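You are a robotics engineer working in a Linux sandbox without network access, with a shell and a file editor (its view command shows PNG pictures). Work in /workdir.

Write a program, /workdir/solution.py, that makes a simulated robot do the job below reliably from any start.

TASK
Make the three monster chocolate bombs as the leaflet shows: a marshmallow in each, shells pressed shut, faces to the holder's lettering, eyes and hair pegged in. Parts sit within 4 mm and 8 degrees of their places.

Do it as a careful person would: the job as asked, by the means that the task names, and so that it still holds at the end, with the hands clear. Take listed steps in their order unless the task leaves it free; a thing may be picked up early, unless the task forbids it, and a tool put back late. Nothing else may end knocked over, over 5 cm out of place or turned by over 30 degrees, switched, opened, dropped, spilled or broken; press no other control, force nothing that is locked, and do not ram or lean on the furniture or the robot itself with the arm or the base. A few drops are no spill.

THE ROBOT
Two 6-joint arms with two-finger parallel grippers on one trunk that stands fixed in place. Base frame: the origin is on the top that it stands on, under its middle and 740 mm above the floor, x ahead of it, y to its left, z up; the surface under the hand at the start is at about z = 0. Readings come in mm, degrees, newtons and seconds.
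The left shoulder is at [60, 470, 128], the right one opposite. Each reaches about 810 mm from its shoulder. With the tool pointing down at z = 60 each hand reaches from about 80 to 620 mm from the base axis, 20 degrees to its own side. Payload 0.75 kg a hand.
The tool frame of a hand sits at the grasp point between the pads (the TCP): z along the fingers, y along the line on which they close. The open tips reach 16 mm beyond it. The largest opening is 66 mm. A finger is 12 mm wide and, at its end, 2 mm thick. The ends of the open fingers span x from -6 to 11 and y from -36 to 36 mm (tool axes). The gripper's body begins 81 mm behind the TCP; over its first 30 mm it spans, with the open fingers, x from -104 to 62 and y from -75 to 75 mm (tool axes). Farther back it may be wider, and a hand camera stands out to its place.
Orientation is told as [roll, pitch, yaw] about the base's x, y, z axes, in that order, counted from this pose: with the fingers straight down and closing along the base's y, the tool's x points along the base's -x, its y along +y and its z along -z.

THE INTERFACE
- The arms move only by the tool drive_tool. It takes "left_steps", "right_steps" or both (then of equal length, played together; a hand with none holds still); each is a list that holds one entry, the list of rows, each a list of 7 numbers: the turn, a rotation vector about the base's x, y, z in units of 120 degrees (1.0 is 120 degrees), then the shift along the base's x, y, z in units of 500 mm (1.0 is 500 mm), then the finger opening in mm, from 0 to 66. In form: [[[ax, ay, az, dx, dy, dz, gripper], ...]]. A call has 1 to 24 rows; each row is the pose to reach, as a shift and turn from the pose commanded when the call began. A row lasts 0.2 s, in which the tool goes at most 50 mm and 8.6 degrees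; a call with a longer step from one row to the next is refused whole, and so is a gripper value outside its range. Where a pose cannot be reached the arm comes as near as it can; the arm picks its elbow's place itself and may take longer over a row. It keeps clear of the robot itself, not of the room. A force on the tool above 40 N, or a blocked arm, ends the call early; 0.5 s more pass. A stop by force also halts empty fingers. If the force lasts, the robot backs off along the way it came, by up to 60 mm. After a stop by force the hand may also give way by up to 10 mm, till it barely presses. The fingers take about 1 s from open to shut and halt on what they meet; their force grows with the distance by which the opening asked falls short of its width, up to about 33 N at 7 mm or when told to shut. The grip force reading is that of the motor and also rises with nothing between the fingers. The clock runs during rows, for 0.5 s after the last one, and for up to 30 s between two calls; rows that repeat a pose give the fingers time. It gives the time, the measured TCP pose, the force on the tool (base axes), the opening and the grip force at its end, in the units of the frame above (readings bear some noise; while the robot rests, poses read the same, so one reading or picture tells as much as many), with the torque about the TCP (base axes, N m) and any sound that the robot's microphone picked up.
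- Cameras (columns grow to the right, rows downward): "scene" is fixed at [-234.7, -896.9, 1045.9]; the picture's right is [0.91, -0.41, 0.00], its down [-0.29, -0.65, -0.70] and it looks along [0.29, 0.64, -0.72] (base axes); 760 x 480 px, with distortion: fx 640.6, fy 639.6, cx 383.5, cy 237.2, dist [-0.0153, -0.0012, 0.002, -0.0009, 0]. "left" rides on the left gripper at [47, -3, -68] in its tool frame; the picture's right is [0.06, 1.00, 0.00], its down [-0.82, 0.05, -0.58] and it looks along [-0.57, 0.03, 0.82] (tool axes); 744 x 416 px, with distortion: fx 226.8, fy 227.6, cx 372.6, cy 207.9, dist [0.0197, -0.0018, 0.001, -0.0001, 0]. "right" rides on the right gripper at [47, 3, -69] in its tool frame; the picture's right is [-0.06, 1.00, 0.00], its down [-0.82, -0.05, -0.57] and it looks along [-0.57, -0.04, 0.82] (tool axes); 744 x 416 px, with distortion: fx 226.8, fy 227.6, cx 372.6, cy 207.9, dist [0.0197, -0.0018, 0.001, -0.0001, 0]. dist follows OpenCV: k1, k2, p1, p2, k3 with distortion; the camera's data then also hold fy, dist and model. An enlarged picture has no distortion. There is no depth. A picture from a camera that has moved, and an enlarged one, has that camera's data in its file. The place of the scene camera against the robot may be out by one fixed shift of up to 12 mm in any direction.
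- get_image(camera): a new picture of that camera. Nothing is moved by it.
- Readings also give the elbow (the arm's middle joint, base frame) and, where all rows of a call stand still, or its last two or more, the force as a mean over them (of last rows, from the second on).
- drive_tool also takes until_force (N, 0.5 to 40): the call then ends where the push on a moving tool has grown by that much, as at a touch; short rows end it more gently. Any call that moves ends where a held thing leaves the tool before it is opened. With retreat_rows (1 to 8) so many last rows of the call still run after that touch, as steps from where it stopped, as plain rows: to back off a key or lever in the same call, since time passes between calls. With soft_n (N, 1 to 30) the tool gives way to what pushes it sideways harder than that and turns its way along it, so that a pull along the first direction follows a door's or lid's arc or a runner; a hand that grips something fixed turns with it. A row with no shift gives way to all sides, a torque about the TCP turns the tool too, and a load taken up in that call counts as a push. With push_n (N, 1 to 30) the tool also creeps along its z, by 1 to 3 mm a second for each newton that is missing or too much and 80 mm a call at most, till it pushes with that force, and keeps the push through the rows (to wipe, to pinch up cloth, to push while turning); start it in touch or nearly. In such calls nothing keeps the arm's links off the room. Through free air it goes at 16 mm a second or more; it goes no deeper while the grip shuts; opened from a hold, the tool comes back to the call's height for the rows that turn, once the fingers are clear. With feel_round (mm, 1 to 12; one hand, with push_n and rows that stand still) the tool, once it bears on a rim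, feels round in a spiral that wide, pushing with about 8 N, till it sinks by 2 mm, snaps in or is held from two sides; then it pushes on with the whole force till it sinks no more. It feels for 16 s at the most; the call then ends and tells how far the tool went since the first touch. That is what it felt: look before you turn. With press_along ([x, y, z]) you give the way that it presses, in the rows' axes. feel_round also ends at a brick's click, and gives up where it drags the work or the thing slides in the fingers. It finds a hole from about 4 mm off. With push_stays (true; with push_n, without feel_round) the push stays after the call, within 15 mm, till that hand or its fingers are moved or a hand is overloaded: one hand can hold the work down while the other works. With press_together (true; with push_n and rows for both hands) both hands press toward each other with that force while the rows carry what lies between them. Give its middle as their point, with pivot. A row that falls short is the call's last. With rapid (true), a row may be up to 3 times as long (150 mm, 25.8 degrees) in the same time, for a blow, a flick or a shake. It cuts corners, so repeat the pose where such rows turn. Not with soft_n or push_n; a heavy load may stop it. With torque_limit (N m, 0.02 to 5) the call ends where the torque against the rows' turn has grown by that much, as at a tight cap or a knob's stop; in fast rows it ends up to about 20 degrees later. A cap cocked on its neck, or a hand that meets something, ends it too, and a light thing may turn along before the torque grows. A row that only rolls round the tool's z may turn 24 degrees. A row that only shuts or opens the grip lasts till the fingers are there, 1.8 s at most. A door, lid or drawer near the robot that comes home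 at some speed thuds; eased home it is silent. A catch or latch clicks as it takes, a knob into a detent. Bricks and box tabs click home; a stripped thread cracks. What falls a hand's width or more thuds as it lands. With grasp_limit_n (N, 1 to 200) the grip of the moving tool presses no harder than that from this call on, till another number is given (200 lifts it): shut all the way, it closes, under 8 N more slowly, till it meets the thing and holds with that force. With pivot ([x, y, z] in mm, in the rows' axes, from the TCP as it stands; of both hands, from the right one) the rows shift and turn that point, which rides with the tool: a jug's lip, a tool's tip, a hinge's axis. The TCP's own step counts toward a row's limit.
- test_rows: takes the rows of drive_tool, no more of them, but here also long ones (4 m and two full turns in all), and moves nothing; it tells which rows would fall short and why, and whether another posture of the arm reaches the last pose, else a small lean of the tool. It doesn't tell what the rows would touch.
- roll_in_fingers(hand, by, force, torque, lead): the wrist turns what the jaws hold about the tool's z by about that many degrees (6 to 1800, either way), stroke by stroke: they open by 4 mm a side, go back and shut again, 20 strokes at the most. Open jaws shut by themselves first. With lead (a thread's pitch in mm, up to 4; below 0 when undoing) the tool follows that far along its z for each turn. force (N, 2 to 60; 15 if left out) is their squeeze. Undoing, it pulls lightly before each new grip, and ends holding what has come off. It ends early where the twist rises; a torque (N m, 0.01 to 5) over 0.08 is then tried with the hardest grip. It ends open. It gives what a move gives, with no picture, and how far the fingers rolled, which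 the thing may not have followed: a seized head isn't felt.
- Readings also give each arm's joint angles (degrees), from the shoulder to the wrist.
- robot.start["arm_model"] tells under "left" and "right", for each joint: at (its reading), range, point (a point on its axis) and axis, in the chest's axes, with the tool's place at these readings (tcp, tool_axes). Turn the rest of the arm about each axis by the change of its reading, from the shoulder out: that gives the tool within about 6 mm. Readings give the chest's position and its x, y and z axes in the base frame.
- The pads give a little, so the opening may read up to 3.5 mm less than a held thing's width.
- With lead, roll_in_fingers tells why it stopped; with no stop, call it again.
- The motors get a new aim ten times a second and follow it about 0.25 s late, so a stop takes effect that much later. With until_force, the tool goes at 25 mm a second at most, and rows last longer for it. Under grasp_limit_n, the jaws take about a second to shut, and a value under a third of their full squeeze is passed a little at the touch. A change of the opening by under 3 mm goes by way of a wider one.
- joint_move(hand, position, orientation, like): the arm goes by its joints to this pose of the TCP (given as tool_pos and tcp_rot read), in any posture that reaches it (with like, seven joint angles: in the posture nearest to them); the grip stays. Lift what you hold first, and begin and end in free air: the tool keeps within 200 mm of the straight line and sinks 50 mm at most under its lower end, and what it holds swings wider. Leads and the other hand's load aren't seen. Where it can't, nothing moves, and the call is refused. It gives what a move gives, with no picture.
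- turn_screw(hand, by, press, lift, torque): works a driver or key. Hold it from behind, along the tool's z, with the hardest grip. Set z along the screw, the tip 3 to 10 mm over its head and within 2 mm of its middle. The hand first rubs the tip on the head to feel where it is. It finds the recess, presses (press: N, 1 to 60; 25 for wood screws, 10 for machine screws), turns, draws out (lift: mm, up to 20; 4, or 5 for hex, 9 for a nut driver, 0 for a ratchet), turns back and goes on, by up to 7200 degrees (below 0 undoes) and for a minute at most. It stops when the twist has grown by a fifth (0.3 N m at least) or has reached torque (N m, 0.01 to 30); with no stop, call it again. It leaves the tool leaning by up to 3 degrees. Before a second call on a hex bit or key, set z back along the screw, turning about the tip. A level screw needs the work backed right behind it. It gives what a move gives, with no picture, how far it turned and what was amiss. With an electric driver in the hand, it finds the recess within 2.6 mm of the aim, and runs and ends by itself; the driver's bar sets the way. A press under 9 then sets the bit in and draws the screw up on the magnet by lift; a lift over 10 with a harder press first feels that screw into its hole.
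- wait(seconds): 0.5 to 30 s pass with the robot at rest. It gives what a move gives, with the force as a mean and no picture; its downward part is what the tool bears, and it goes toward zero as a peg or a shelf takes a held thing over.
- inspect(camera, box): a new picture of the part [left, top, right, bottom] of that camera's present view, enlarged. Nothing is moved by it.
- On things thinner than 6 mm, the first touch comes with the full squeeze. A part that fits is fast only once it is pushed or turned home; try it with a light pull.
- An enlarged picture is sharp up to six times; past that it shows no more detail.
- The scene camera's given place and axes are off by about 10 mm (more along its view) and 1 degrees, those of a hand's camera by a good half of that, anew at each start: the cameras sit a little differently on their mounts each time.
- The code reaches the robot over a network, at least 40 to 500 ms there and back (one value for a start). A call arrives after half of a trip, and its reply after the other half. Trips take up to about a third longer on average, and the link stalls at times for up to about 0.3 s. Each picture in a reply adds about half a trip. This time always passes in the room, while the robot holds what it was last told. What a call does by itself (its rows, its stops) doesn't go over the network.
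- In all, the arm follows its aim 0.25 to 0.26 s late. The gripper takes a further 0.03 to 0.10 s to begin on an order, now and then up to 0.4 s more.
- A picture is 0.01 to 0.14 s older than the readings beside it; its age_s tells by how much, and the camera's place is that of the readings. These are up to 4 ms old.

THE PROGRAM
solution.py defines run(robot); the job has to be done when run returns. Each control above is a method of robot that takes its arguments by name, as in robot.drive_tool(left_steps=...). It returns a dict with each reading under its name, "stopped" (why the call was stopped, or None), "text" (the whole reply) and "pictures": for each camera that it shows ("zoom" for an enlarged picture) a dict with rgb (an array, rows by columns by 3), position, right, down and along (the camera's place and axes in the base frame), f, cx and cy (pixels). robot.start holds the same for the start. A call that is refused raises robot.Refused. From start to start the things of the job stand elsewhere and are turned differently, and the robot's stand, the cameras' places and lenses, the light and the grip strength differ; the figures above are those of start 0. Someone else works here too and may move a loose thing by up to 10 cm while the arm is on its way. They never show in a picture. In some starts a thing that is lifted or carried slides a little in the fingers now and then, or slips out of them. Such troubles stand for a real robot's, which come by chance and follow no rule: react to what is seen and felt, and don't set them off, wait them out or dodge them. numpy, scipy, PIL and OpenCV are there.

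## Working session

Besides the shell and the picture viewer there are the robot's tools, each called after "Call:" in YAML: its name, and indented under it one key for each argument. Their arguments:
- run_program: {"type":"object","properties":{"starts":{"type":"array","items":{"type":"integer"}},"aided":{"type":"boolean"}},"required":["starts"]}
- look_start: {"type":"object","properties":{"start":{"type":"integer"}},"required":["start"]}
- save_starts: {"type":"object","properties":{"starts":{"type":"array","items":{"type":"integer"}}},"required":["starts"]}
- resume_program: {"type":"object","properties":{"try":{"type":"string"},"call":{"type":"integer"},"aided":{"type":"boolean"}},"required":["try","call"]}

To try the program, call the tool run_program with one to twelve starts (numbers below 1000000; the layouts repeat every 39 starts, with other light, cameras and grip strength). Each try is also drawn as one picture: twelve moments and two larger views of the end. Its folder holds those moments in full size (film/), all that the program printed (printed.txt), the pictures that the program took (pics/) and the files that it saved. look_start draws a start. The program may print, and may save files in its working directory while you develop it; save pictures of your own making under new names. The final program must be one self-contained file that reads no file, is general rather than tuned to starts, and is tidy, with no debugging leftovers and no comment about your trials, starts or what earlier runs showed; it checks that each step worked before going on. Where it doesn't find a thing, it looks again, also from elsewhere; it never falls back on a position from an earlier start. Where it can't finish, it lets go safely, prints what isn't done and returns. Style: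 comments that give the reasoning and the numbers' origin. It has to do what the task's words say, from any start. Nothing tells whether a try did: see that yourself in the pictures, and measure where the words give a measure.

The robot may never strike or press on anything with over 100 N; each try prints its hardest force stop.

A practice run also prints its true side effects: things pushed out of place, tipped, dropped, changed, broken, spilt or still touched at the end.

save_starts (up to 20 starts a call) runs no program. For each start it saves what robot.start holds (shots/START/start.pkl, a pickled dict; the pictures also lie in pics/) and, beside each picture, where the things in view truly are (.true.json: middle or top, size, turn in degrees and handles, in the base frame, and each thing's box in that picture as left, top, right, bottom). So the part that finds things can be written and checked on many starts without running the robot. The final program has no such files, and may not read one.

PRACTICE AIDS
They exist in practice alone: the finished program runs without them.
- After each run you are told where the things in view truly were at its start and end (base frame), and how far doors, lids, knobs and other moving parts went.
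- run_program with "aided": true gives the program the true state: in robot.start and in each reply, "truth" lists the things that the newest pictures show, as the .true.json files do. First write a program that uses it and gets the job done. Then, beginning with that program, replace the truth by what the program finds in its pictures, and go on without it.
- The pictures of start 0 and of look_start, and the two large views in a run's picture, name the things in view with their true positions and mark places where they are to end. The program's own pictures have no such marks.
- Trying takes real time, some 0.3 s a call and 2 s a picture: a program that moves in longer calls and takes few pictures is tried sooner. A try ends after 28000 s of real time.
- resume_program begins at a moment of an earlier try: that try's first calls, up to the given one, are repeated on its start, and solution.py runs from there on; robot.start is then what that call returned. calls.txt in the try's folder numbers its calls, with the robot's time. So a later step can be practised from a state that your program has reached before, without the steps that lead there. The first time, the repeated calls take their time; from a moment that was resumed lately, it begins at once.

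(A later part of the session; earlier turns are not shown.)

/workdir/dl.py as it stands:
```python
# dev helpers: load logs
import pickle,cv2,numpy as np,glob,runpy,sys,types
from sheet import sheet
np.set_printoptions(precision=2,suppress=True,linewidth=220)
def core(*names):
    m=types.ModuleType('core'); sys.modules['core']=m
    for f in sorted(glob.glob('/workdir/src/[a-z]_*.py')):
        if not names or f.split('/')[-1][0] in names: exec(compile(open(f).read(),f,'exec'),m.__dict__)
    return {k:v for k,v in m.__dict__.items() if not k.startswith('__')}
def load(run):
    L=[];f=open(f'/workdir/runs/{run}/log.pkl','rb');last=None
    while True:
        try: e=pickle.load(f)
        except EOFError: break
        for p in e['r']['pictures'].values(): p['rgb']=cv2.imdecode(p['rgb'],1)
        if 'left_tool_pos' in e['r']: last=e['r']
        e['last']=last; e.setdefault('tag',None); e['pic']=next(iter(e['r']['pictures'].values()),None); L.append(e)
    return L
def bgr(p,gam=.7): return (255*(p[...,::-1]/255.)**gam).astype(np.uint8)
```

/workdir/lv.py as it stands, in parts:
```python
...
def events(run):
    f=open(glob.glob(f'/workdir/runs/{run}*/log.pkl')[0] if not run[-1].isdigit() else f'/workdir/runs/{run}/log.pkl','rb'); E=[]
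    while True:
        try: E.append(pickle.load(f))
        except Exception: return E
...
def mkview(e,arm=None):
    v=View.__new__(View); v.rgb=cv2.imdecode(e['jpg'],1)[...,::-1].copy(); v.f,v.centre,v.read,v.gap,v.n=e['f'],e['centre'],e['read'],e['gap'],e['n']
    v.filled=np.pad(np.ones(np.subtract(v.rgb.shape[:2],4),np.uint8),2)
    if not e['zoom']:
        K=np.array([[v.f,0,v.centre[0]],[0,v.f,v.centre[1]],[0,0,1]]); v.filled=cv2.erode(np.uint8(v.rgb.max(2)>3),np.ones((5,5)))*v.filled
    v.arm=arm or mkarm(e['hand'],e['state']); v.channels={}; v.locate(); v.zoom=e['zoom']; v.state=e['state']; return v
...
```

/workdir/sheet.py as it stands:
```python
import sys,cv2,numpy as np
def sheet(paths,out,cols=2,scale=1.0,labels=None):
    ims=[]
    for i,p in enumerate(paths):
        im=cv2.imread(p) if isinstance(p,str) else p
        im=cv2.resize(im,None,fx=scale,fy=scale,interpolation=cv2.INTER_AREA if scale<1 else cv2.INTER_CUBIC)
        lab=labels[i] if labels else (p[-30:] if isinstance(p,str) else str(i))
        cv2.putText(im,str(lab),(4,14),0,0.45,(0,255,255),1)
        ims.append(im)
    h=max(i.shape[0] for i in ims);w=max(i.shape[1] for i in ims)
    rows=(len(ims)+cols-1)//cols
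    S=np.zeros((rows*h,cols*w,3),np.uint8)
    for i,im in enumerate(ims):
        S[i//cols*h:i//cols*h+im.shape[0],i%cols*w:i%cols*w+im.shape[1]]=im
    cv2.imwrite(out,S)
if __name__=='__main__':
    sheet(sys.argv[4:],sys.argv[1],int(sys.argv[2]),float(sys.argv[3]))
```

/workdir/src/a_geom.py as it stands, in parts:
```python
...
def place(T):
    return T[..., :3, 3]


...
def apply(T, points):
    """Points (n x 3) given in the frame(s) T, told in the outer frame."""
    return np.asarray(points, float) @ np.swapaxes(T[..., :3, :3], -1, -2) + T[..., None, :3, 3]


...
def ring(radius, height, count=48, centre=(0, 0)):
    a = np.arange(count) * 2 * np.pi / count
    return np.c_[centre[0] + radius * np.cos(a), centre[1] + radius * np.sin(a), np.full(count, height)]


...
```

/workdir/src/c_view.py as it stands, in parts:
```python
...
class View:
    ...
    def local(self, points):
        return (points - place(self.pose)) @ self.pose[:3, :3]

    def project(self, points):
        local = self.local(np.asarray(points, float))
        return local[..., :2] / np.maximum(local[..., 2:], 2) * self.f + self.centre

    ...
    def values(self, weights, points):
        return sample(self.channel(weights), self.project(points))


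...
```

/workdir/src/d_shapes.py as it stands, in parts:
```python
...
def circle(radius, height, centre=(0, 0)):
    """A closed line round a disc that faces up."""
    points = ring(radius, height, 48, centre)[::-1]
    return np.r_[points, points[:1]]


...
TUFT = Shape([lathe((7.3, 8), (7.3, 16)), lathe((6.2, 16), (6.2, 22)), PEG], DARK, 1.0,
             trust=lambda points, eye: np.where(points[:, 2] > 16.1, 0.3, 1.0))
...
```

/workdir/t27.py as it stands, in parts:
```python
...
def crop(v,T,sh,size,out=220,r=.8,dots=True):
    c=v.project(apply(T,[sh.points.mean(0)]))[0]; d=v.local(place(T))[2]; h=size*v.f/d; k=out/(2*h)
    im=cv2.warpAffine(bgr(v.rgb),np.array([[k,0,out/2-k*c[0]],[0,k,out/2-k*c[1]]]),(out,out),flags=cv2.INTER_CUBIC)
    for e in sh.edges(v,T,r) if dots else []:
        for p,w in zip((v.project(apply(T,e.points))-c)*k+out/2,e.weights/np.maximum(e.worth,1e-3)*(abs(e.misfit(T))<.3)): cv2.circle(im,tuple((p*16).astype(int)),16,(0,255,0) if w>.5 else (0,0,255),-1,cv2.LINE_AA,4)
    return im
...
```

```bash
cd /workdir; cat src/i_job.py; cat lv.py nt.sh ed.py
```

```text
# ---------------------------------------------------------------- the job

# Survey poses of each arm: bearing from straight ahead toward the middle, reach, height, pitch, spin.
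# Together they show all the table that the arms can reach, from well above everything on it.
SURVEY = [(70, 490, 200, 0, 0), (80, 350, 215, 5, 0), (75, 210, 215, 10, 0), (15, 210, 215, 10, 0),
          (40, 320, 215, 0, 0), (5, 370, 215, 0, 0), (38, 450, 200, -8, 0), (50, 380, 180, -30, -30)]
# Views of the holder from unlike postures tell the joints' errors apart: spin, pitch.
HOLDER_VIEWS = [(0, 0), (-85, -5), (85, 5), (0, -30), (40, 20), (-150, 20)]
WANTED = {kind: {EYES: 6, TUFTS: 3, MARSHMALLOWS: 3}.get(kind, 1) for kind in KINDS}


def recipe(world):
    """The seats of all parts, in the leaflet's order of steps."""
    # A shell's x is where the mouth goes: toward the lettering, on the holder's -y side.
    bowls = [Seat(world, BOWLS[colour], HOLDER, shift(case + 2.3 * Z) @ turn(Z, -90), 4) for colour, case in zip(COLOURS, CASES)]
    fillings = [Seat(world, MARSHMALLOWS, bowl, shift(9 * Z)) for bowl in bowls]
    faces = [Seat(world, FACES[colour], bowl, shift(BOWL_HEIGHT * Z), LIP, 20) for colour, bowl in zip(COLOURS, bowls)]
    pegs = [Seat(world, kind, face, shift(socket - PEG_LENGTH * Z), PEG_LENGTH, 16)
            for kind, sockets in ((EYES, SOCKETS[:2]), (TUFTS, SOCKETS[2:])) for face in faces for socket in sockets]
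    return bowls + fillings + faces + pegs


class Job:
    def __init__(self, robot):
        self.robot, self.world = robot, World()
        self.arms = [Arm(robot, 'left'), Arm(robot, 'right')]
        self.held, self.seats = None, recipe(self.world)

    # ------------------------------------------------------------ looking

    def look(self, arm, points=None):
        """A new view from this hand; with points, enlarged to just hold them."""
        if points is None:
            return View(self.robot.get_image(camera=arm.hand)['pictures'][arm.hand], arm)
        lens = arm.lens
        size = np.array(lens['rgb'].shape[1::-1])
        local = apply(inverse(arm.pose @ arm.mount), points)
        pixels = local[:, :2] / np.maximum(local[:, 2:], 10) * lens['f'] + [lens['cx'], lens['cy']]
        half = size / 2 * np.clip((np.ptp(pixels, axis=0) / size).max(), 1 / 6, 1)
        middle = np.clip((pixels.min(0) + pixels.max(0)) / 2, half, size - half)
        frame = [int(round(edge)) for edge in (*(middle - half), *(middle + half))]
        return View(self.robot.inspect(camera=arm.hand, box=frame)['pictures']['zoom'], arm)

    def look_at_fingers(self, arm):
        views = []
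        for opening in (16, OPEN):
            arm.grip(opening)
            views.append(self.look(arm, grid([-22, 30], [-62, 62], [12])))
        return views

    def scan(self, arm):
        """Wide views of this arm's side of the table."""
        self.park(self.other(arm))
        views = []
        for bearing, reach, height, pitch, spin in SURVEY:
            above = place(arm.base) * [1, 1, 0] + reach * turn(Z, arm.side * bearing)[:3, 0] + height * Z
            goal = arm.solve(shift(above) @ downward(arm.side * (bearing + spin), pitch))
            if HOLDER in self.world.slabs and LEAFLET in self.world.slabs:
                self.travel(arm, goal, OPEN)
            else:
                arm.drive([goal], OPEN)
            views.append(self.look(arm))
            yield views[-1]

    def circle_holder(self, arm, centre):
        self.park(self.other(arm))
        outward, views = unit((centre - place(arm.base)) * [1, 1, 0]), []
        for spin, pitch in HOLDER_VIEWS:
            turned = downward(heading(outward) + arm.side * spin, pitch)
            camera = turned @ arm.mount
            # 210 mm off, with the holder in the upper part of the picture, clear of the fingers.
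            above = centre - 210 * unit(axis_of(camera) - 0.35 * camera[:3, 1]) - place(camera)
            postures = arm.solve(shift(above - np.arange(30, 200, 20)[:, None] * outward) @ turned)
            for q in postures[arm.leeway(postures) > 0][:1]:
                arm.drive([raised(arm, arm.joints, 30), raised(arm, q, 30), q])
                views.append(self.look(arm))
        return views

    def calibrate(self):
        """Find the cameras' mounts, the arms' errors and the slabs. Returns the wide views taken."""
        views, slabs = [], self.world.slabs
        for arm in self.arms:
            fingers, agreement = [], 0
            for view in self.scan(arm):
                views.append(view)
                # The dark fingers show best against the pale table; go on till they match well.
                if agreement < 0.6 and view.sees(view.at_height(view.centre[None], 0)).all():
                    fingers = fingers[-2:] + self.look_at_fingers(arm)
                    agreement = find_mount(arm, fingers) * (len(fingers) > 2)
        for view in views:
            view.locate()
        poses = flat_poses(shift([300, 0, MAT_TOP + HOLDER.size[2]]), [np.arange(-150, 151, 12), np.arange(-264, 265, 12)],
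                           np.arange(0, 180, 7.5))
        guess = poses[np.argmax(sum(np.maximum(holder_score(view, poses), 0) ** 2 for view in views))]
        # The cases repeat, so that guess can be one case off; the plate's outline tells.
        holder = max(guess @ shift(CASES[[1, 0, 2]]), key=lambda T: sum(bool(match_holder(view, T)) for view in views))
        for arm in self.arms[::-1]:
            views += self.circle_holder(arm, place(holder))
        matches = [(HOLDER, edges) for edges in (match_holder(view, holder) for view in views) if edges]
        if any(sum(edges.view.arm is arm for _, edges in matches) < 3 for arm in self.arms):
            raise Trouble('the holder is not to be found')
        slabs[HOLDER] = holder
        for reach in (20, 6, 2):
            adjust(self.arms, slabs, matches, reach)
        tighten(self.arms, slabs, views, (3, 2))
        few, fine = views[::2], [np.arange(-10, 11, 2.5)] * 2
        mat, _ = search(MAT, shift([300, 0, MAT_TOP]), few, [np.arange(-90, 91, 10)] * 2, np.arange(-12, 13, 2), 8)
        slabs[MAT], _ = search(MAT, mat, few, fine, np.arange(-2, 2.1, 0.5), 2.5)
        board, _ = search(BOARD, slabs[MAT] @ shift(BOARD.size[2] * Z), few,
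                          [np.arange(-120, 121, 10), np.arange(-340, 341, 10)], np.arange(-90, 90, 10), 8)
        slabs[BOARD], _ = search(BOARD, board, few, fine, grid([0, 90], np.arange(-9, 10, 3)).sum(1), 2.5)
        tighten(self.arms, slabs, views, (6, 4, 2.5, 1.5))
        slabs[LEAFLET], _ = search(LEAFLET, slabs[MAT] @ shift([MAT.size[0] / 2, 0, -6]) @ LEAFLET_LEAN, few,
                                   [np.arange(0, 81, 4), np.arange(-100, 101, 4)], [-3, 0, 3], 4)
        slabs[HOLDER] = lettering_forward(slabs[HOLDER], views)
        return views

    def examine(self, spot):
        """Look closely at a spot and return the part that is there, if any."""
        shell, views = spot.family in COLOURS, []
        frame = spot.point + grid(*[np.array([-1, 1]) * (32 if shell else 17)] * 3)
        for _ in range(3):
            # Only a slanting view shows which way up a tuft is; a face shows best from above.
            arm, posture = vantage(self.world, self.arms, spot.point, 25 if shell else 54, views)
            self.travel(arm, posture, OPEN)
            views.append(self.look(arm, frame))
            results = identify(spot.family, spot.point, views, self.world, 15 if shell else 10.5)
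            score, kind, pose = results[0]
            rivals = [other for other, sort, T in results if sort is not kind or angle(axis_of(T), axis_of(pose)) > 20]
            good = score > kind.usual - 0.2
            if good and score > max(rivals + [0]) + 0.15 / len(views) and (score > kind.usual - 0.08 or len(views) > 1):
                break
            if score < kind.usual - 0.35 and len(views) > 1:
                break
        part = Part(kind, pose)
        twice = any(norm(part.centre - other.centre) < 0.3 * (kind.width + other.kind.width) for other in self.world.parts)
        return part if good and not twice else None

    def lacking(self, family):
        return sum(WANTED[kind] - sum(part.kind is kind for part in self.world.parts) for kind in KINDS if kind.family == family)

    def take_stock(self, views, near=None):
        """Examine the spots that these wide views show, till no part is lacking or no spot is left."""
        world, tried = self.world, []
        while True:
            spots = [spot for spot in find_spots(views, world)
                     if all(spot.family != old.family or norm(spot.point - old.point) > 7 for old in tried)
                     and (near is None or norm((spot.point - near)[:2]) < 140)]
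            world.spots = [spot for k, spot in enumerate(spots)
                           if sum(other.family == spot.family for other in spots[:k]) < self.lacking(spot.family)]
            if not world.spots or len(tried) > (30 if near is None else 3):
                world.spots = []
                return
            while world.spots:
                hands = np.array([place(arm.pose) for arm in self.arms if not self.parked(arm)] or [np.zeros(3)])
                world.spots.sort(key=lambda spot: -norm(hands - spot.point).min())
                tried.append(world.spots.pop())
                part = self.examine(tried[-1])
                if part:
                    world.parts.append(part)

    def search_near(self, point):
        """Look for lacking parts round a point, from several sides."""
        views = []
        for _ in range(3):
            arm, posture = vantage(self.world, self.arms, point, 20, views, 270)
            self.travel(arm, posture, OPEN)
            views.append(self.look(arm))
        self.take_stock(views, point)

    def search_all(self):
        self.take_stock([view for arm in self.arms for view in self.scan(arm)])

    # ------------------------------------------------------------ moving

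    def other(self, arm):
        return self.arms[1 - self.arms.index(arm)]

    def parked(self, arm):
        return abs(arm.joints - home(arm)).max() < 8

    def park(self, arm):
        if self.parked(arm):
            return
        if LEAFLET in self.world.slabs:
            arm.drive(way_to(self.world, arm, home(arm), arm.gap, np.zeros((0, 3)), None))
        else:
            arm.drive([home(arm)])

    def travel(self, arm, goal, opening=None, part=None):
        """Take a hand to a posture, the other one being out of the way. part is no obstacle."""
        self.park(self.other(arm))
        load = apply(self.held.hold, self.held.kind.bounds) if self.held else np.zeros((0, 3))
        way = way_to(self.world, arm, goal, max(arm.gap, opening or 0), load, part)
        if not arm.drive(way, opening, 0.7 if self.held else 1.0):
            raise Trouble('the move was stopped')

    def rise(self, arm, height=HOVER):
        """Go straight up, slowly at first, while the fingers are still beside something."""
        start = arm.joints
        return arm.drive([raised(arm, start, height * share) for share in (0.3, 0.6, 1)], pace=0.3)

    # ------------------------------------------------------------ picking and placing

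    def lose(self, part, why):
        """Forget a part that is not where it should be; the Trouble tells where to look for it."""
        self.world.parts.remove(part)
        self.held = None
        return Trouble('the ' + part.kind.name + ' ' + why, part.centre)

    def pick(self, leg):
        """Take a part as planned, having looked once more where it is."""
        part, arm, kind = leg.part, leg.arm, leg.part.kind
        self.travel(arm, arm.solve(shift(HOVER * Z) @ part.pose @ leg.grasp), opening_for(kind), part)
        if not follow(part, self.look(arm, apply(part.pose, kind.bounds * 1.35))):
            raise self.lose(part, 'is no longer where it was')
        arm.descend(part.pose @ leg.grasp, 1.3)
        arm.grip(0, grasp_limit_n=kind.force)
        part.hold = inverse(arm.pose) @ part.pose
        part.hold[1, 3] -= apply(part.hold, [kind.middle])[0, 1]
        if not -5.5 < arm.gap - kind.width < 2:
            arm.grip(opening_for(kind))
            self.rise(arm)
            raise self.lose(part, 'was not between the fingers as it should be')
        self.held = part
        self.rise(arm)

    def tool_for(self, arm, seat):
        """The best tool pose that puts the held part on its seat; a round part may take any spin."""
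        part, spins = self.held, np.zeros(1)
        if not part.kind.faced:
            spins = level_spins(seat.pose, 7.5) + 90 - heading(part.hold[1, :3])
        tools = seat.pose @ turn(Z, spins) @ inverse(part.hold)
        costs = working_costs(self.world, arm, tools, opening_for(part.kind, True), part)
        costs += norm(rotation_between(arm.pose, tools)) / 100
        if not np.isfinite(costs.min()):
            raise Trouble('the ' + part.kind.name + ' cannot be put in place as it is held')
        return tools[costs.argmin()]

    def stand_off(self, arm, tool, seat):
        """A posture above a tool pose and drawn back, so that the camera sees past the held part."""
        back = unit(tool[:3, 0] * [1, 1, 0]) * (self.held.kind.width / 2 + 8)
        tools = shift((HOVER + seat.entry - 6) * Z - np.array([1, 0.5, 0])[:, None] * back) @ tool
        postures = arm.solve(tools)
        points = np.r_[HAND_BODY, finger_points(arm.gap), apply(self.held.hold, self.held.kind.bounds)]
        able = (arm.leeway(postures) > 0) & (self.world.clearance(apply(tools, points), [self.held]).min(1) > 5)
        return postures[np.argmax(able) if able.any() else -1]

    def surroundings(self, seat):
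        """Points that a picture should hold to show a seat and what it belongs to."""
        if isinstance(seat.base, Seat):
            return apply(seat.base.part.pose, seat.base.kind.bounds * 1.1)
        return apply(seat.pose, ring(65, 0, 12))

    def check_base(self, seat, view):
        """Refit the thing that a seat belongs to, with the parts on it masked out."""
        if not isinstance(seat.base, Seat):
            slabs = self.world.slabs
            if seat.base is MAT:
                return True
            T, agreement = fit(seat.base, slabs[seat.base], [view], (3, 2, 1.5, 1), np.array([2, 2, 0.3, 0.01, 0.01, 0.2]))
            slabs[seat.base] = T if agreement > 0.5 else slabs[seat.base]
            return agreement > 0.5
        base, clear = seat.base.part, view.clear.copy()
        for other in self.seats:
            if other.base is seat.base and other.part:
                view.hide(apply(other.part.pose, other.kind.shape.points), 1)
        upright = tipped_to(base.pose, Z)
        base.pose, there = refit(base.kind, upright, view, [2, 2, 0.7], [1.5, 1.5, 4] if base.kind.faced else [0.5, 0.5, 0.01])
        view.clear = clear
        return there

    def press(self, arm, tool, seat):
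        """Lead the held part in and push it home. False, without pushing, if it finds no way in."""
        point = apply(tool, [TIP])[0]
        for height in (seat.entry / 2, 0):
            arm.drive([arm.posture_for(shift(height * Z) @ tool, [0, 5])], pace=0.08, push=(point, 0 * Z))
        if -arm.miss(tool)[2] > seat.entry - 1.5:
            return False
        for share in (0.5, 1):
            arm.drive([arm.posture_for(tool, [0, 5])], pace=0.08, push=(point, -share * seat.force * Z), rest=3)
        arm.drive([arm.joints], pace=0.2, push=(point, 0 * Z))
        return True

    def put(self, arm, seat):
        """Set the held part on a seat, having looked how it is held and where the seat is."""
        part, kind = self.held, self.held.kind
        for _ in range(3):
            self.travel(arm, self.stand_off(arm, self.tool_for(arm, seat), seat), part=part)
            view = self.look(arm, np.r_[apply(arm.pose @ part.hold, kind.bounds * 1.2), self.surroundings(seat)])
            check_hold(part, view)
            view.hide(apply(view.tool @ part.hold, kind.shape.points), 1)
            self.check_base(seat, view)
            tool = self.tool_for(arm, seat)
            if not seat.force:
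                arm.descend(tool, 1.3)
                break
            arm.descend(shift((seat.entry + 2) * Z) @ tool, 0.7)
            if self.press(arm, tool, seat):
                break
            self.rise(arm)
        else:
            raise Trouble('the ' + kind.name + ' does not go in')
        arm.grip(opening_for(kind, True))
        self.held, part.pose = None, seat.pose
        self.rise(arm)
        view = self.look(arm, np.r_[apply(part.pose, kind.bounds * 1.35), self.surroundings(seat)])
        if not follow(part, view):
            raise self.lose(part, 'did not stay where it was put')

    def plan(self, goal):
        """The cheapest first leg for any loose part that suits this seat; detours only where they pay."""
        parts = [part for part in self.world.parts if part.kind is goal.kind and all(part is not seat.part for seat in self.seats)]
        if not parts:
            raise Trouble('no ' + goal.kind.name + ' is to be found')
        leg = min((first_leg(self.world, self.arms, part, goal, False) for part in parts), key=lambda leg: leg.cost)
        for part in sorted(parts, key=lambda part: part is not leg.part):
            if leg.cost > (7 if part is leg.part else 99):
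                leg = first_leg(self.world, self.arms, part, goal, True)
        if not np.isfinite(leg.cost):
            raise Trouble('no way to take the ' + goal.kind.name + ' to its place')
        return leg

    def fill(self, goal):
        """Bring a part to this seat, by as many legs and attempts as it takes."""
        for _ in range(8):
            try:
                leg = self.plan(goal)
                self.pick(leg)
                self.put(leg.arm, leg.seat)
                if leg.seat is goal:
                    goal.part = leg.part
                    return
            except Trouble as trouble:
                self.recover(trouble)
        raise Trouble('the ' + goal.kind.name + ' could not be put in place')

    def recover(self, trouble):
        if self.held or len(trouble.args) < 2:
            raise trouble
        self.search_near(trouble.args[1])

    def build(self):
        for seat in self.seats:
            if not seat.part:
                self.fill(seat)


def run(robot):
    job = Job(robot)
    job.take_stock(job.calibrate())
    job.build()
    for arm in job.arms:
        job.park(arm)
# log viewer: python3 lv.py RUN n1 n2 ...   (overlays of the fits made on the views numbered so)
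from dl import *
globals().update(core())
KN={k.name:k for k in KINDS}
def events(run):
    f=open(glob.glob(f'/workdir/runs/{run}*/log.pkl')[0] if not run[-1].isdigit() else f'/workdir/runs/{run}/log.pkl','rb'); E=[]
    while True:
        try: E.append(pickle.load(f))
        except Exception: return E
def mkarm(hand,st):
    a=Arm.__new__(Arm); Chain.__init__(a,hand); a.hand=hand; a.told=Chain(hand)
    a.zero_error,a.base,a.mount,a.told_mount,a.finger_mount,a.aim,a.bias,a.opening=st['arms'][hand=='right'][:8]; return a
def mkview(e,arm=None):
    v=View.__new__(View); v.rgb=cv2.imdecode(e['jpg'],1)[...,::-1].copy(); v.f,v.centre,v.read,v.gap,v.n=e['f'],e['centre'],e['read'],e['gap'],e['n']
    v.filled=np.pad(np.ones(np.subtract(v.rgb.shape[:2],4),np.uint8),2)
    if not e['zoom']:
        K=np.array([[v.f,0,v.centre[0]],[0,v.f,v.centre[1]],[0,0,1]]); v.filled=cv2.erode(np.uint8(v.rgb.max(2)>3),np.ones((5,5)))*v.filled
    v.arm=arm or mkarm(e['hand'],e['state']); v.channels={}; v.locate(); v.zoom=e['zoom']; v.state=e['state']; return v
def mkworld(st):
    W=World(); W.slabs={globals()[k]:T for k,T in st['slabs'].items() if T is not None}
    for n,T,fx in st['parts']: W.parts.append(Part(KN[n],T)); W.parts[-1].fixed=fx
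    return W
def overlay(v,items,gam=.7,mask=True):
    im=bgr(v.rgb,gam).copy()
    if mask: im[v.clear==0,0]=np.minimum(im[v.clear==0,0].astype(int)+30,255)
    for sh,T in items:
        for e in sh.edges(v,T,.8):
            for p,w in zip(v.project(apply(T,e.points)),e.weights/np.maximum(e.worth,1e-3)*(abs(e.misfit(T))<.3)): cv2.circle(im,tuple((p*16).astype(int)),22,(0,255,0) if w>.5 else (0,0,255),-1,cv2.LINE_AA,4)
    return im
def show(run,ns,out='v/s1.png',cols=3,scale=.7):
    E=events(run); ims=[]; lab=[]
    for e in E:
        if e['what']=='view' and e['n'] in ns:
            it=[(KN[x['kind']].shape if x['kind'] in KN else globals()[x['kind']],x['pose']) for x in E if x.get('view')==e['n']]+[(KN[x['result'][0][1]].shape,x['result'][0][2]) for x in E if x['what']=='identify' and x['views'][-1]==e['n'] and x['result']]
            ims.append(overlay(mkview(e),it)); lab.append(e['n'])
    sheet(ims,out,cols,scale,lab)
if __name__=='__main__': show(sys.argv[1],list(map(int,sys.argv[2:])))
#!/bin/bash
# nt.sh RUN FROM TO [grep -E pattern]
awk -v a=$2 -v b=$3 '{n=substr($1,2)+0} /^\[/ && n>=a && n<=b' /workdir/runs/$1/notes.txt | grep -E "${4:-.}" | sed -E 's/^\[([0-9]+) [0-9]+s\]/\1/; s/  */ /g; s/\[ /[/g; s/ \]/]/g; s/pegged ca/eye/g; s/hair tuft/tuft/g; s/large mar|marshmallow/mm/g; s/ (bo(t(t(om?)?)?)?)( shell)?/B/g; s/ (fa(c(e( s(h(ell)?)?)?)?)?)/F/g; s/green/g/g; s/orange/o/g; s/purple/p/g; s/check_//; s/\.0([] ;])/\1/g; s/\.([] ])/\1/g' | cut -c1-${W:-200}
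def sub(path, old, new, count=1):
    s=open(path).read(); assert old in s, (path, old[:60]); open(path,'w').write(s.replace(old,new,count))
def between(path,a,b,new):
    s=open(path).read(); i=s.index(a); j=s.index(b,i) if b else len(s); open(path,'w').write(s[:i]+new+s[j:])
```

```bash
cd /workdir; ls runs; ./nt.sh 016_start6 0 140 | head -70; cat dl.py | head -40; cat t27.py t28.py
```

```text
002_start1
004_start9
005_start9
006_start2
007_start36
007_start5
008_start9
009_start9
010_start9
011_start20
012_start20
013_start0
013_start10
013_start13
013_start16
013_start2
013_start20
013_start25
013_start31
014_start4
014_start9
015_start9
016_start6
016_start9
7 mount left 0.8 [1.72 2.79 0.44]
13 mount left 0.75 [1.62 2.59 0.41]
32 mount right 0.8 [3.64 2.46 -8.47]
38 mount right 0.83 [3.67 2.35 -8.5]
79 calibrated [array([-0.79, -0.06, -0.26, 2.36, 0.41, -2.11]), array([-0.12, -0.17, 0.05, 0.42, -0.49, 0.02])] [290.9 7.8 24] tilt 0.0@0 yaw -90 [301 7.7 12] tilt 0.0@0 yaw 0 [274.2 -239.5 25] tilt 0
79 spots g[478 352]0.91 g[192 114]0.39 p[238 282]0.98 p[151 206]0.44 o[111 329]0.95 o[348 310]0.82 dark[143 -70]0.99 dark[157 -257]0.97 dark[114 -229]0.97 white[447 -285]0.97 white[197 -349]0.97 white
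81 id g [192 115 21] 1 gB/0:0.80 gB/0:0.80 gB/47:0.61
81 -> gB [194.9 109.6 23.5] tilt 0.4@58 yaw -33
83 id p [151 207 21] 1 pB/0:0.79 pB/0:0.77 pB/52:0.56
83 -> pB [148.7 204.7 23.2] tilt 0.4@-107 yaw -119
85 id p [238 282 21] 1 pF/2:0.78 pB/13:0.29 pB/14:0.28
85 -> pF [238.3 282.6 28.3] tilt 2.3@-101 yaw 109
87 id o [349 310 21] 1 oB/0:0.74 oB/0:0.73 oB/1:0.73
89 id o [349 310 21] 2 oB/0:0.75 oB/0:0.74 oB/0:0.73
89 -> oB [343.2 309.4 24.2] tilt 0.4@66 yaw 1
91 id g [478 352 9] 1 gF/26:0.83 gB/8:0.23 gB/33:0.16
91 -> gF [477 353.5 25.4] tilt 26.1@-1 yaw -29
93 id o [112 329 9] 1 oF/9:0.86 oB/1:0.37 oB/10:0.35
93 -> oF [110.2 329.8 19.6] tilt 9.0@-177 yaw -9
95 id white [106 -34 9] 1 eye/121:0.79 eye/0:0.77 eye/68:0.54
97 id white [106 -34 9] 2 eye/0:0.78 eye/120:0.52 eye/59:0.34
97 -> eye [109.5 -33.7 8.6] tilt 0.4@-110 yaw 25
99 id dark [144 -70 21] 1 tuft/0:0.71 tuft/85:0.53 tuft/180:0.42
99 -> tuft [143.8 -70.1 23.2] tilt 0.2@-145 yaw -4
101 id white [379 -15 21] 1 mm/0:0.94 mm/101:0.71 eye/119:0.40
101 -> mm [375.9 -16.2 22.3] tilt 0.1@-155 yaw -2
103 id white [330 -153 21] 1 eye/0:0.85 eye/80:0.82 eye/122:0.81
106 id white [330 -153 21] 2 eye/0:0.83 eye/126:0.43 mm/88:0.32
106 -> eye [328.7 -150.9 21.2] tilt 0.1@-98 yaw 10
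108 id white [381 -269 21] 1 eye/0:0.86 eye/120:0.80 eye/90:0.40
110 id white [381 -269 21] 2 eye/0:0.84 eye/116:0.50 eye/41:0.29
110 -> eye [379.6 -268.7 21.1] tilt 0.3@134 yaw -12
112 id white [448 -286 21] 1 mm/0:0.93 mm/83:0.65 eye/86:0.39
112 -> mm [445.3 -287.4 22.3] tilt 0.0@156 yaw 5
114 id white [418 -208 21] 1 eye/73:0.84 eye/0:0.83 eye/117:0.77
116 id white [418 -208 21] 2 eye/0:0.86 eye/61:0.33 eye/180:0.30
116 -> eye [416.8 -207.8 21.4] tilt 0.3@98 yaw 6
118 id white [326 -338 21] 1 eye/0:0.89 eye/78:0.88 eye/121:0.79
120 id white [326 -338 21] 2 eye/0:0.86 eye/60:0.38 eye/124:0.28
120 -> eye [324.8 -337.6 21] tilt 0.2@91 yaw 2
122 id white [197 -349 21] 1 mm/0:0.93 mm/86:0.71 eye/119:0.48
122 -> mm [197 -349.7 21.8] tilt 0.1@170 yaw 3
124 id dark [157 -258 21] 1 tuft/0:0.74 tuft/180:0.50 tuft/57:0.49
124 -> tuft [156.8 -257.1 23.1] tilt 0.2@120 yaw -2
126 id dark [114 -229 9] 1 tuft/0:0.67 tuft/50:0.53 tuft/180:0.50
129 id dark [114 -229 9] 2 tuft/0:0.68 tuft/180:0.52 tuft/53:0.40
129 -> tuft [114.9 -228.1 11] tilt 0.2@-144 yaw 15
129 spots
129 PLAN gB [195 110 24] tilt 0 cost 0 left lean 0 to goal [290.7 92.8 26.3] tilt 0.0@0 yaw -180 0.2s
131 follow gB True 0.97 moved [0.4 -0 -0.1 0.2 -0 -0] [195.3 109.5 12] tilt 0.2@32 yaw -33
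134 descend 3 miss [-0.3 -0.2 0.1] rot 0.5 F [-0.7 -0.9 1.9]
135 grip 53.9
138 hold gB True 0.73 moved [-0.6 -1.1 -0.5 -0.3 -0.4 -0.6] [272.3 65.4 53.2] tilt 0.3@-159 yaw -31
# dev helpers: load logs
import pickle,cv2,numpy as np,glob,runpy,sys,types
from sheet import sheet
np.set_printoptions(precision=2,suppress=True,linewidth=220)
def core(*names):
    m=types.ModuleType('core'); sys.modules['core']=m
    for f in sorted(glob.glob('/workdir/src/[a-z]_*.py')):
        if not names or f.split('/')[-1][0] in names: exec(compile(open(f).read(),f,'exec'),m.__dict__)
    return {k:v for k,v in m.__dict__.items() if not k.startswith('__')}
def load(run):
    L=[];f=open(f'/workdir/runs/{run}/log.pkl','rb');last=None
    while True:
        try: e=pickle.load(f)
        except EOFError: break
        for p in e['r']['pictures'].values(): p['rgb']=cv2.imdecode(p['rgb'],1)
        if 'left_tool_pos' in e['r']: last=e['r']
        e['last']=last; e.setdefault('tag',None); e['pic']=next(iter(e['r']['pictures'].values()),None); L.append(e)
    return L
def bgr(p,gam=.7): return (255*(p[...,::-1]/255.)**gam).astype(np.uint8)
from lv import *
B=pickle.load(open('bench13.pkl','rb'))
def bview(d):
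    v=View.__new__(View); v.rgb=cv2.imdecode(d['jpg'],1)[...,::-1].copy(); v.f,v.centre,v.pose=d['f'],d['centre'],d['pose']; v.clear=np.unpackbits(d['clear']).reshape(d['shape']); v.channels={}; return v
def crop(v,T,sh,size,out=220,r=.8,dots=True):
    c=v.project(apply(T,[sh.points.mean(0)]))[0]; d=v.local(place(T))[2]; h=size*v.f/d; k=out/(2*h)
    im=cv2.warpAffine(bgr(v.rgb),np.array([[k,0,out/2-k*c[0]],[0,k,out/2-k*c[1]]]),(out,out),flags=cv2.INTER_CUBIC)
    for e in sh.edges(v,T,r) if dots else []:
        for p,w in zip((v.project(apply(T,e.points))-c)*k+out/2,e.weights/np.maximum(e.worth,1e-3)*(abs(e.misfit(T))<.3)): cv2.circle(im,tuple((p*16).astype(int)),16,(0,255,0) if w>.5 else (0,0,255),-1,cv2.LINE_AA,4)
    return im
if __name__=='__main__':
    E=events('014_start9'); VE={e['n']:e for e in E if e['what']=='view'}; ims=[];lab=[]
    for e in E:
        if e['what']=='identify' and e['n'] in (83,105,114,119,124,136,210):
            s,k,T=e['result'][0]
            for n in e['views']: ims.append(crop(mkview(VE[n]),T,KN[k].shape,15)); lab.append(f'{n} {s:.2f}')
    sheet(ims,'v/s1.png',6,1,lab)
from t27 import *
import time
def fmt(R): return ' '.join(f"{k.name.replace(' shell','')[-4:]}{angle(axis_of(T),Z):.0f}:{s:.2f}" for s,k,T in R[:3])
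ims=[];lab=[]
for b in B:
    n=b['name'].split(); fam=n[0] if n[-1]=='shell' else 'dark' if n[-1]=='tuft' else 'white'
    if fam not in sys.argv[1:]: continue
    W=World(); W.slabs={globals()[k]:T for k,T in b['slabs'].items()}; V=[bview(d) for d in b['views']]
    R1=identify(fam,b['C']+[2,-3,0],V[:1],W,10.5); R=identify(fam,b['C']+[2,-3,0],V,W,10.5)
    print(n[-1][:4],b['tilt'],'|',fmt(R1),'|',fmt(R),(Part(*R[0][1:]).centre-b['C']).round(1))
    if b['tilt']: ims+=[crop(v,R[0][2],R[0][1].shape,17) for v in V]; lab+=[f"{b['tilt']} {R[0][0]:.2f}"]*len(V)
E=events('014_start9'); VE={e['n']:e for e in E if e['what']=='view'}
for e in E:
    if e['what']=='identify' and e['family'] in sys.argv[1:] and (e['n']<250 or e['n'] in (363,367,371,375,383)):
        print(e['n'],len(e['views']),fmt(identify(e['family'],e['point'],[mkview(VE[n]) for n in e['views']],mkworld(VE[e['views'][-1]]['state']),10.5)))
sheet(ims,'v/s1.png',6,1,lab)
```

```bash
cd /workdir; ./nt.sh 016_start6 200 400 'PLAN|TROUBLE|spots|id |->|follow|CRASH' | tail -22; python3 lv.py 016_start6 91 $(./nt.sh 016_start6 200 400 'follow gF|id g' | cut -d' ' -f1)
```

```text
210 follow mm True 1 moved [-0.8 -1.1 -0 -0.1 -0.5 0] [290.8 7.6 36.2] tilt 0.6@144 yaw -180
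210 PLAN mm [197 -350 22] tilt 0 cost 0.1 right lean 7 to goal [290.2 -77.4 36] tilt 0.3@-97 yaw 180 0.2s
212 follow mm True 1 moved [0.3 0.2 0.5 -0.1 -0.1 -0] [197.3 -349.5 12.2] tilt 0.3@161 yaw 3
226 follow mm True 1 moved [0.2 0.5 0.6 0.3 -0.4 0] [290.2 -75.9 36.5] tilt 0.4@-159 yaw 180
226 PLAN gF [477 354 25] tilt 26 cost 0.3 left lean 11 to goal [290.7 92.6 49.6] tilt 0.0@-93 yaw -180 0.1s
229 follow gF True 0.9 moved [-0.3 -0.8 0.6 -0.9 -0.3 0.8] [471.5 352.8 15.5] tilt 25.9@2 yaw -29
277 follow gF False 0.3 moved [-1.2 -1.2 -2.9 1.3 0.1 -1.1] [290.6 91.8 46.6] tilt 1.1@-93 yaw 179
277 TROUBLE the gF did not stay where it was put [291.78 93 61.14]
283 spots dark[232 -172]0.73 dark[280 -172]0.72 dark[313 -172]0.67 white[54 198]0.48 white[23 202]0.42 white[250 -364]0.41 white[285 -385]0.40 white[235 -386]0.39 white[304 -364]0.37
283 TROUBLE no gF is to be found
283 CRASH Traceback (most recent call last):
```

View /workdir/v/s1.png

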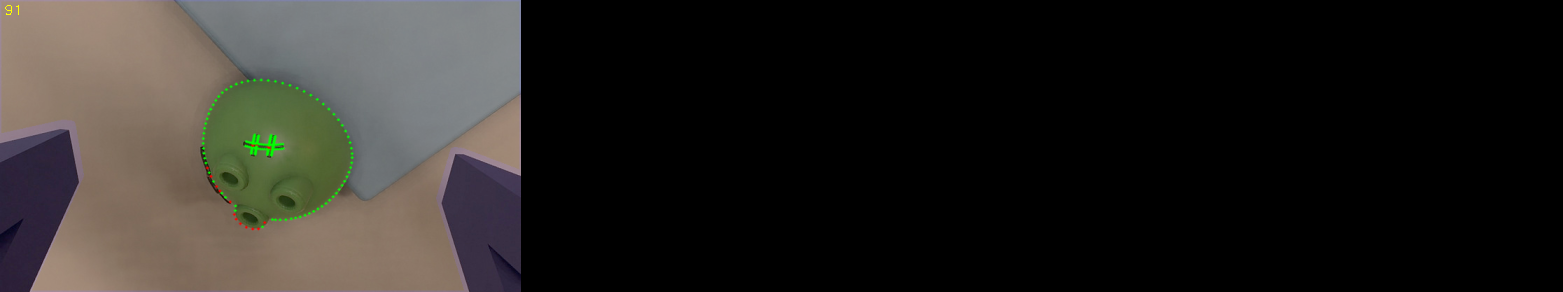

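```bash
cd /workdir; W=260 ./nt.sh 016_start6 226 280; python3 lv.py 016_start6 $(./nt.sh 016_start6 227 280 'follow gF|hold gF' | cut -d' ' -f1)
```

```text
226 truth pB[289 -77 38] t0 y43; mm[289 -76 45] t0 y-120;
226 follow mm True 1 moved [0.2 0.5 0.6 0.3 -0.4 0] [290.2 -75.9 36.5] tilt 0.4@-159 yaw 180
226 PLAN gF [477 354 25] tilt 26 cost 0.3 left lean 11 to goal [290.7 92.6 49.6] tilt 0.0@-93 yaw -180 0.1s
229 truth
229 follow gF True 0.9 moved [-0.3 -0.8 0.6 -0.9 -0.3 0.8] [471.5 352.8 15.5] tilt 25.9@2 yaw -29
232 descend 3 miss [1.1 0.6 1.1] rot 0.5 F [1.7 0.7 1.3]
233 grip 53.9
234 STOPPED stopped in row 6 (left hand): the held thing left the tool; the commanded pose is now the measured one
237 truth gB[290 93 38] t0 y-100; mm[290 93 45] t0 y72;
237 hold gF False 0 moved [-1 -3 0 0 0 0] [261.1 74.9 88.6] tilt 1.6@6 yaw 180
237 base gB True 0.88 moved [1.2 0.3 -0.2 -0.1 -0.1 0] [291.9 92.9 26.4] tilt 0.2@139 yaw -180
241 descend 4 miss [-0.1 -0.3 -1.2] rot 0.3 F [0.6 -0.5 4.2]
242 push 0 miss [-1.4 1.3 -8] F [0.2 2 14.1] gap 0.1
243 push 0 miss [-1.1 2.1 -7.7] F [0.3 1.6 13.3] gap 0.1
244 push -5 miss [-2 2.5 -7.6] F [1.1 0.5 18.8] gap 0.1
245 truth gB[290 92 37] t1 y-100; mm[292 89 45] t3 y73;
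246 push 0 miss [-1.4 3.2 -7.9] F [0.8 0.1 9.3] gap 0.1
247 push 0 miss [-0.1 1.8 -8.2] F [-0.6 0.5 8.1] gap 0.1
248 truth gB[290 92 37] t0 y-100; mm[291 90 45] t2 y72;
249 push 0 miss [-0.1 2.1 -7.8] F [-1.2 4.4 13.5] gap 0.1
250 push -10 miss [-1.3 3 -7.5] F [1 -0.1 22.3] gap 0.1
251 truth gB[290 92 37] t1 y-100; mm[291 89 45] t3 y72;
252 push 0 miss [-0.8 3.5 -7.9] F [-1.2 2.9 9.1] gap 0.1
253 push 0 miss [-0.3 1.9 -8.1] F [-0.4 0.6 7.8] gap 0.1
254 truth gB[289 92 37] t0 y-100; mm[290 90 45] t3 y72;
255 push 0 miss [-1.9 3.1 -7.9] F [0.9 0.6 13.4] gap 0.1
256 push -15 miss [-1.3 2.3 -7.4] F [0.7 0.3 24.4] gap 0.1
257 truth gB[289 92 37] t1 y-101; mm[291 89 45] t5 y73;
258 push 0 miss [-0.9 3.4 -7.9] F [1.9 -0.1 10] gap 0.1
259 push 0 miss [-0.3 2.5 -8] F [0.9 -1.2 8.4] gap 0.1
260 truth gB[289 92 37] t0 y-101; mm[290 89 45] t2 y73;
261 push 0 miss [-1 3 -7.9] F [-1.5 1.4 12.6] gap 0.1
262 push -20 miss [-2.4 2.3 -7.4] F [-0.2 1.5 30.2] gap 0.1
262 clock: 443.9
263 truth gB[289 92 37] t1 y-101; mm[292 89 45] t6 y73;
264 push 0 miss [-1.8 2.8 -8] F [-1.9 2.3 6.4] gap 0.1
265 push 0 miss [-0.4 1 -8.2] F [-0.3 1.5 7.9] gap 0.1
266 truth gB[289 92 37] t0 y-101; mm[290 90 45] t4 y73;
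267 push 0 miss [-0.1 2 -8] F [-0.7 2.2 13.4] gap 0.1
268 push -26 miss [-5.1 2.1 -7] F [2 -0.1 34.1] gap 0.1
269 truth gB[289 92 37] t2 y-102; mm[293 89 46] t14 y74;
270 push 0 miss [-4.9 2.5 -7.6] F [1.5 -0.6 8.4] gap 0.1
271 push 0 miss [-0.6 1.6 -8.3] F [0.6 0.3 8] gap 0.1
272 truth gB[289 92 37] t0 y-102; mm[290 89 46] t7 y75;
273 push 0 miss [-0.3 2.6 -7.9] F [-1.3 2.8 12.9] gap 0.1
274 push 0 miss [0.3 3.6 -8.1] F [0.6 -0.1 8.8] gap 0.1
277 truth gB[289 92 38] t0 y-101; mm[290 88 45] t0 y75;
277 follow gF False 0.3 moved [-1.2 -1.2 -2.9 1.3 0.1 -1.1] [290.6 91.8 46.6] tilt 1.1@-93 yaw 179
277 TROUBLE the gF did not stay where it was put [291.78 93 61.14]Traceback (most recent call last):
  File "/workdir/lv.py", line 37, in <module>
    if __name__=='__main__': show(sys.argv[1],list(map(int,sys.argv[2:])))
                             ~~~~^^^^^^^^^^^^^^^^^^^^^^^^^^^^^^^^^^^^^^^^^
  File "/workdir/lv.py", line 36, in show
    sheet(ims,out,cols,scale,lab)
    ~~~~~^^^^^^^^^^^^^^^^^^^^^^^^
  File "/workdir/sheet.py", line 10, in sheet
    h=max(i.shape[0] for i in ims);w=max(i.shape[1] for i in ims)
ValueError: max() iterable argument is empty
```

View /workdir/v/s1.png

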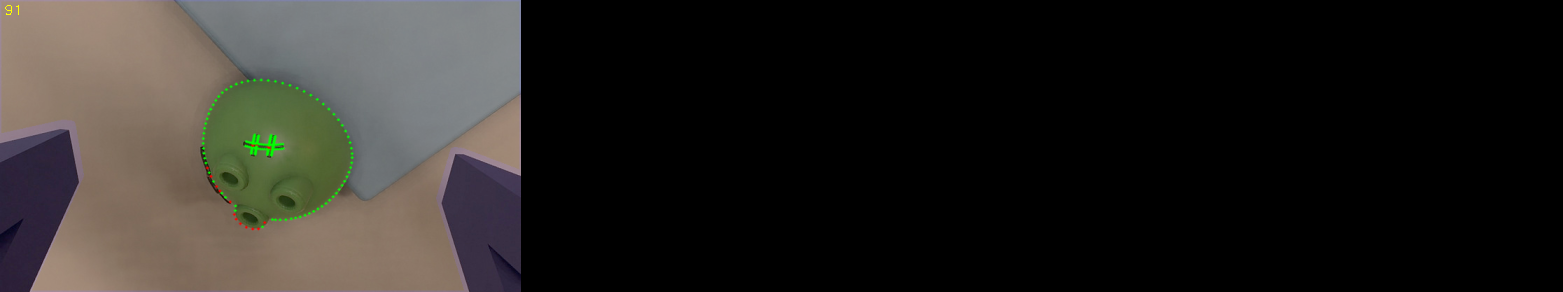

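```bash
cd /workdir; cat > t29.py <<'E'
from t27 import *
ims=[];lab=[]
for run in ('016_start9','016_start6'):
    E=events(run); VE={e['n']:e for e in E if e['what']=='view'}
    for e in E:
        if e['what'] in('follow','check_hold') and e['kind']=='hair tuft':
            ims.append(crop(mkview(VE[e['view']]),e['pose'],TUFT,17,260,dots=False)); lab.append(f"{e['n']} {e['what'][-4:]}")
        if e['what']=='identify' and e['family']=='dark' and e['result'][0][0]>.55:
            ims.append(crop(mkview(VE[e['views'][-1]]),e['result'][0][2],TUFT,17,260,dots=False)); lab.append(f"{e['n']} id")
print(len(ims)); sheet(ims[:24],'v/s1.png',6,1,lab[:24])
E
python3 t29.py
```

```text
26
```

View /workdir/v/s1.png

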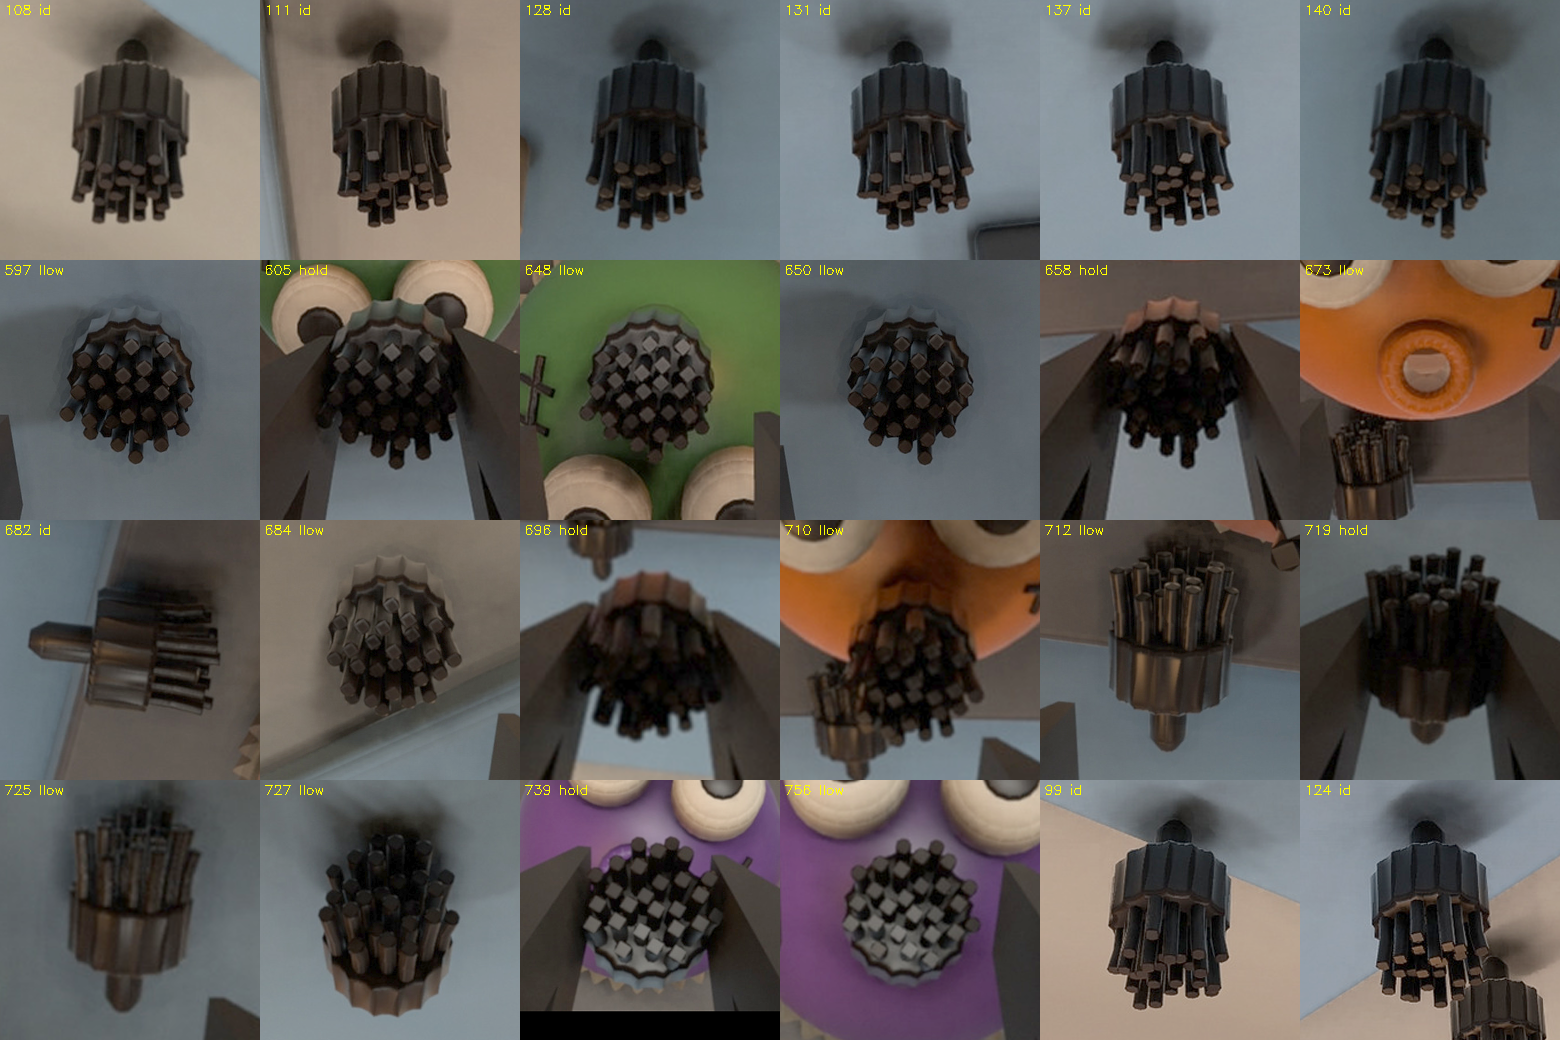

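```bash
cd /workdir; python3 - <<'E'
import json,glob
seen=set()
for f in glob.glob('shots/9/pics/*.true.json')+glob.glob('shots/2/pics/*.true.json'):
    d=json.load(open(f)); d=d if isinstance(d,list) else list(d.values())[0]
    for t in d:
        k=(t['name'],str(t.get('size')))
        if k not in seen: seen.add(k); print(k)
E
cat > t30.py <<'E'
from t27 import *
def wire(v,T,size=16,out=390,rings=((7.3,8),(7.3,15),(6.5,23),(1.2,0),(2.5,2))):
    im=crop(v,T,TUFT,size,out,dots=False); im=(255*(im/255.)**.75).astype(np.uint8)
    c=v.project(apply(T,[TUFT.points.mean(0)]))[0]; d=v.local(place(T))[2]; k=out/(2*size*v.f/d)
    for r,z in rings:
        for p in (v.project(apply(T,ring(r,z,36)))-c)*k+out/2: cv2.circle(im,tuple((p*16).astype(int)),14,(0,255,255),-1,cv2.LINE_AA,4)
    return im
if __name__=='__main__':
    ims=[];lab=[]
    E=events('016_start9'); VE={e['n']:e for e in E if e['what']=='view'}
    for e in E:
        if e['what'] in('follow','check_hold') and e['n'] in (712,725,727,684): ims.append(wire(mkview(VE[e['view']]),e['pose'])); lab.append(e['n'])
        if e['what']=='identify' and e['n'] in (108,111,137,682): ims.append(wire(mkview(VE[e['views'][-1]]),e['result'][0][2])); lab.append(e['n'])
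    sheet(ims,'v/s1.png',4,1,lab)
E
python3 t30.py
```

```text
Traceback (most recent call last):
  File "<stdin>", line 5, in <module>
TypeError: 'float' object is not iterable
```

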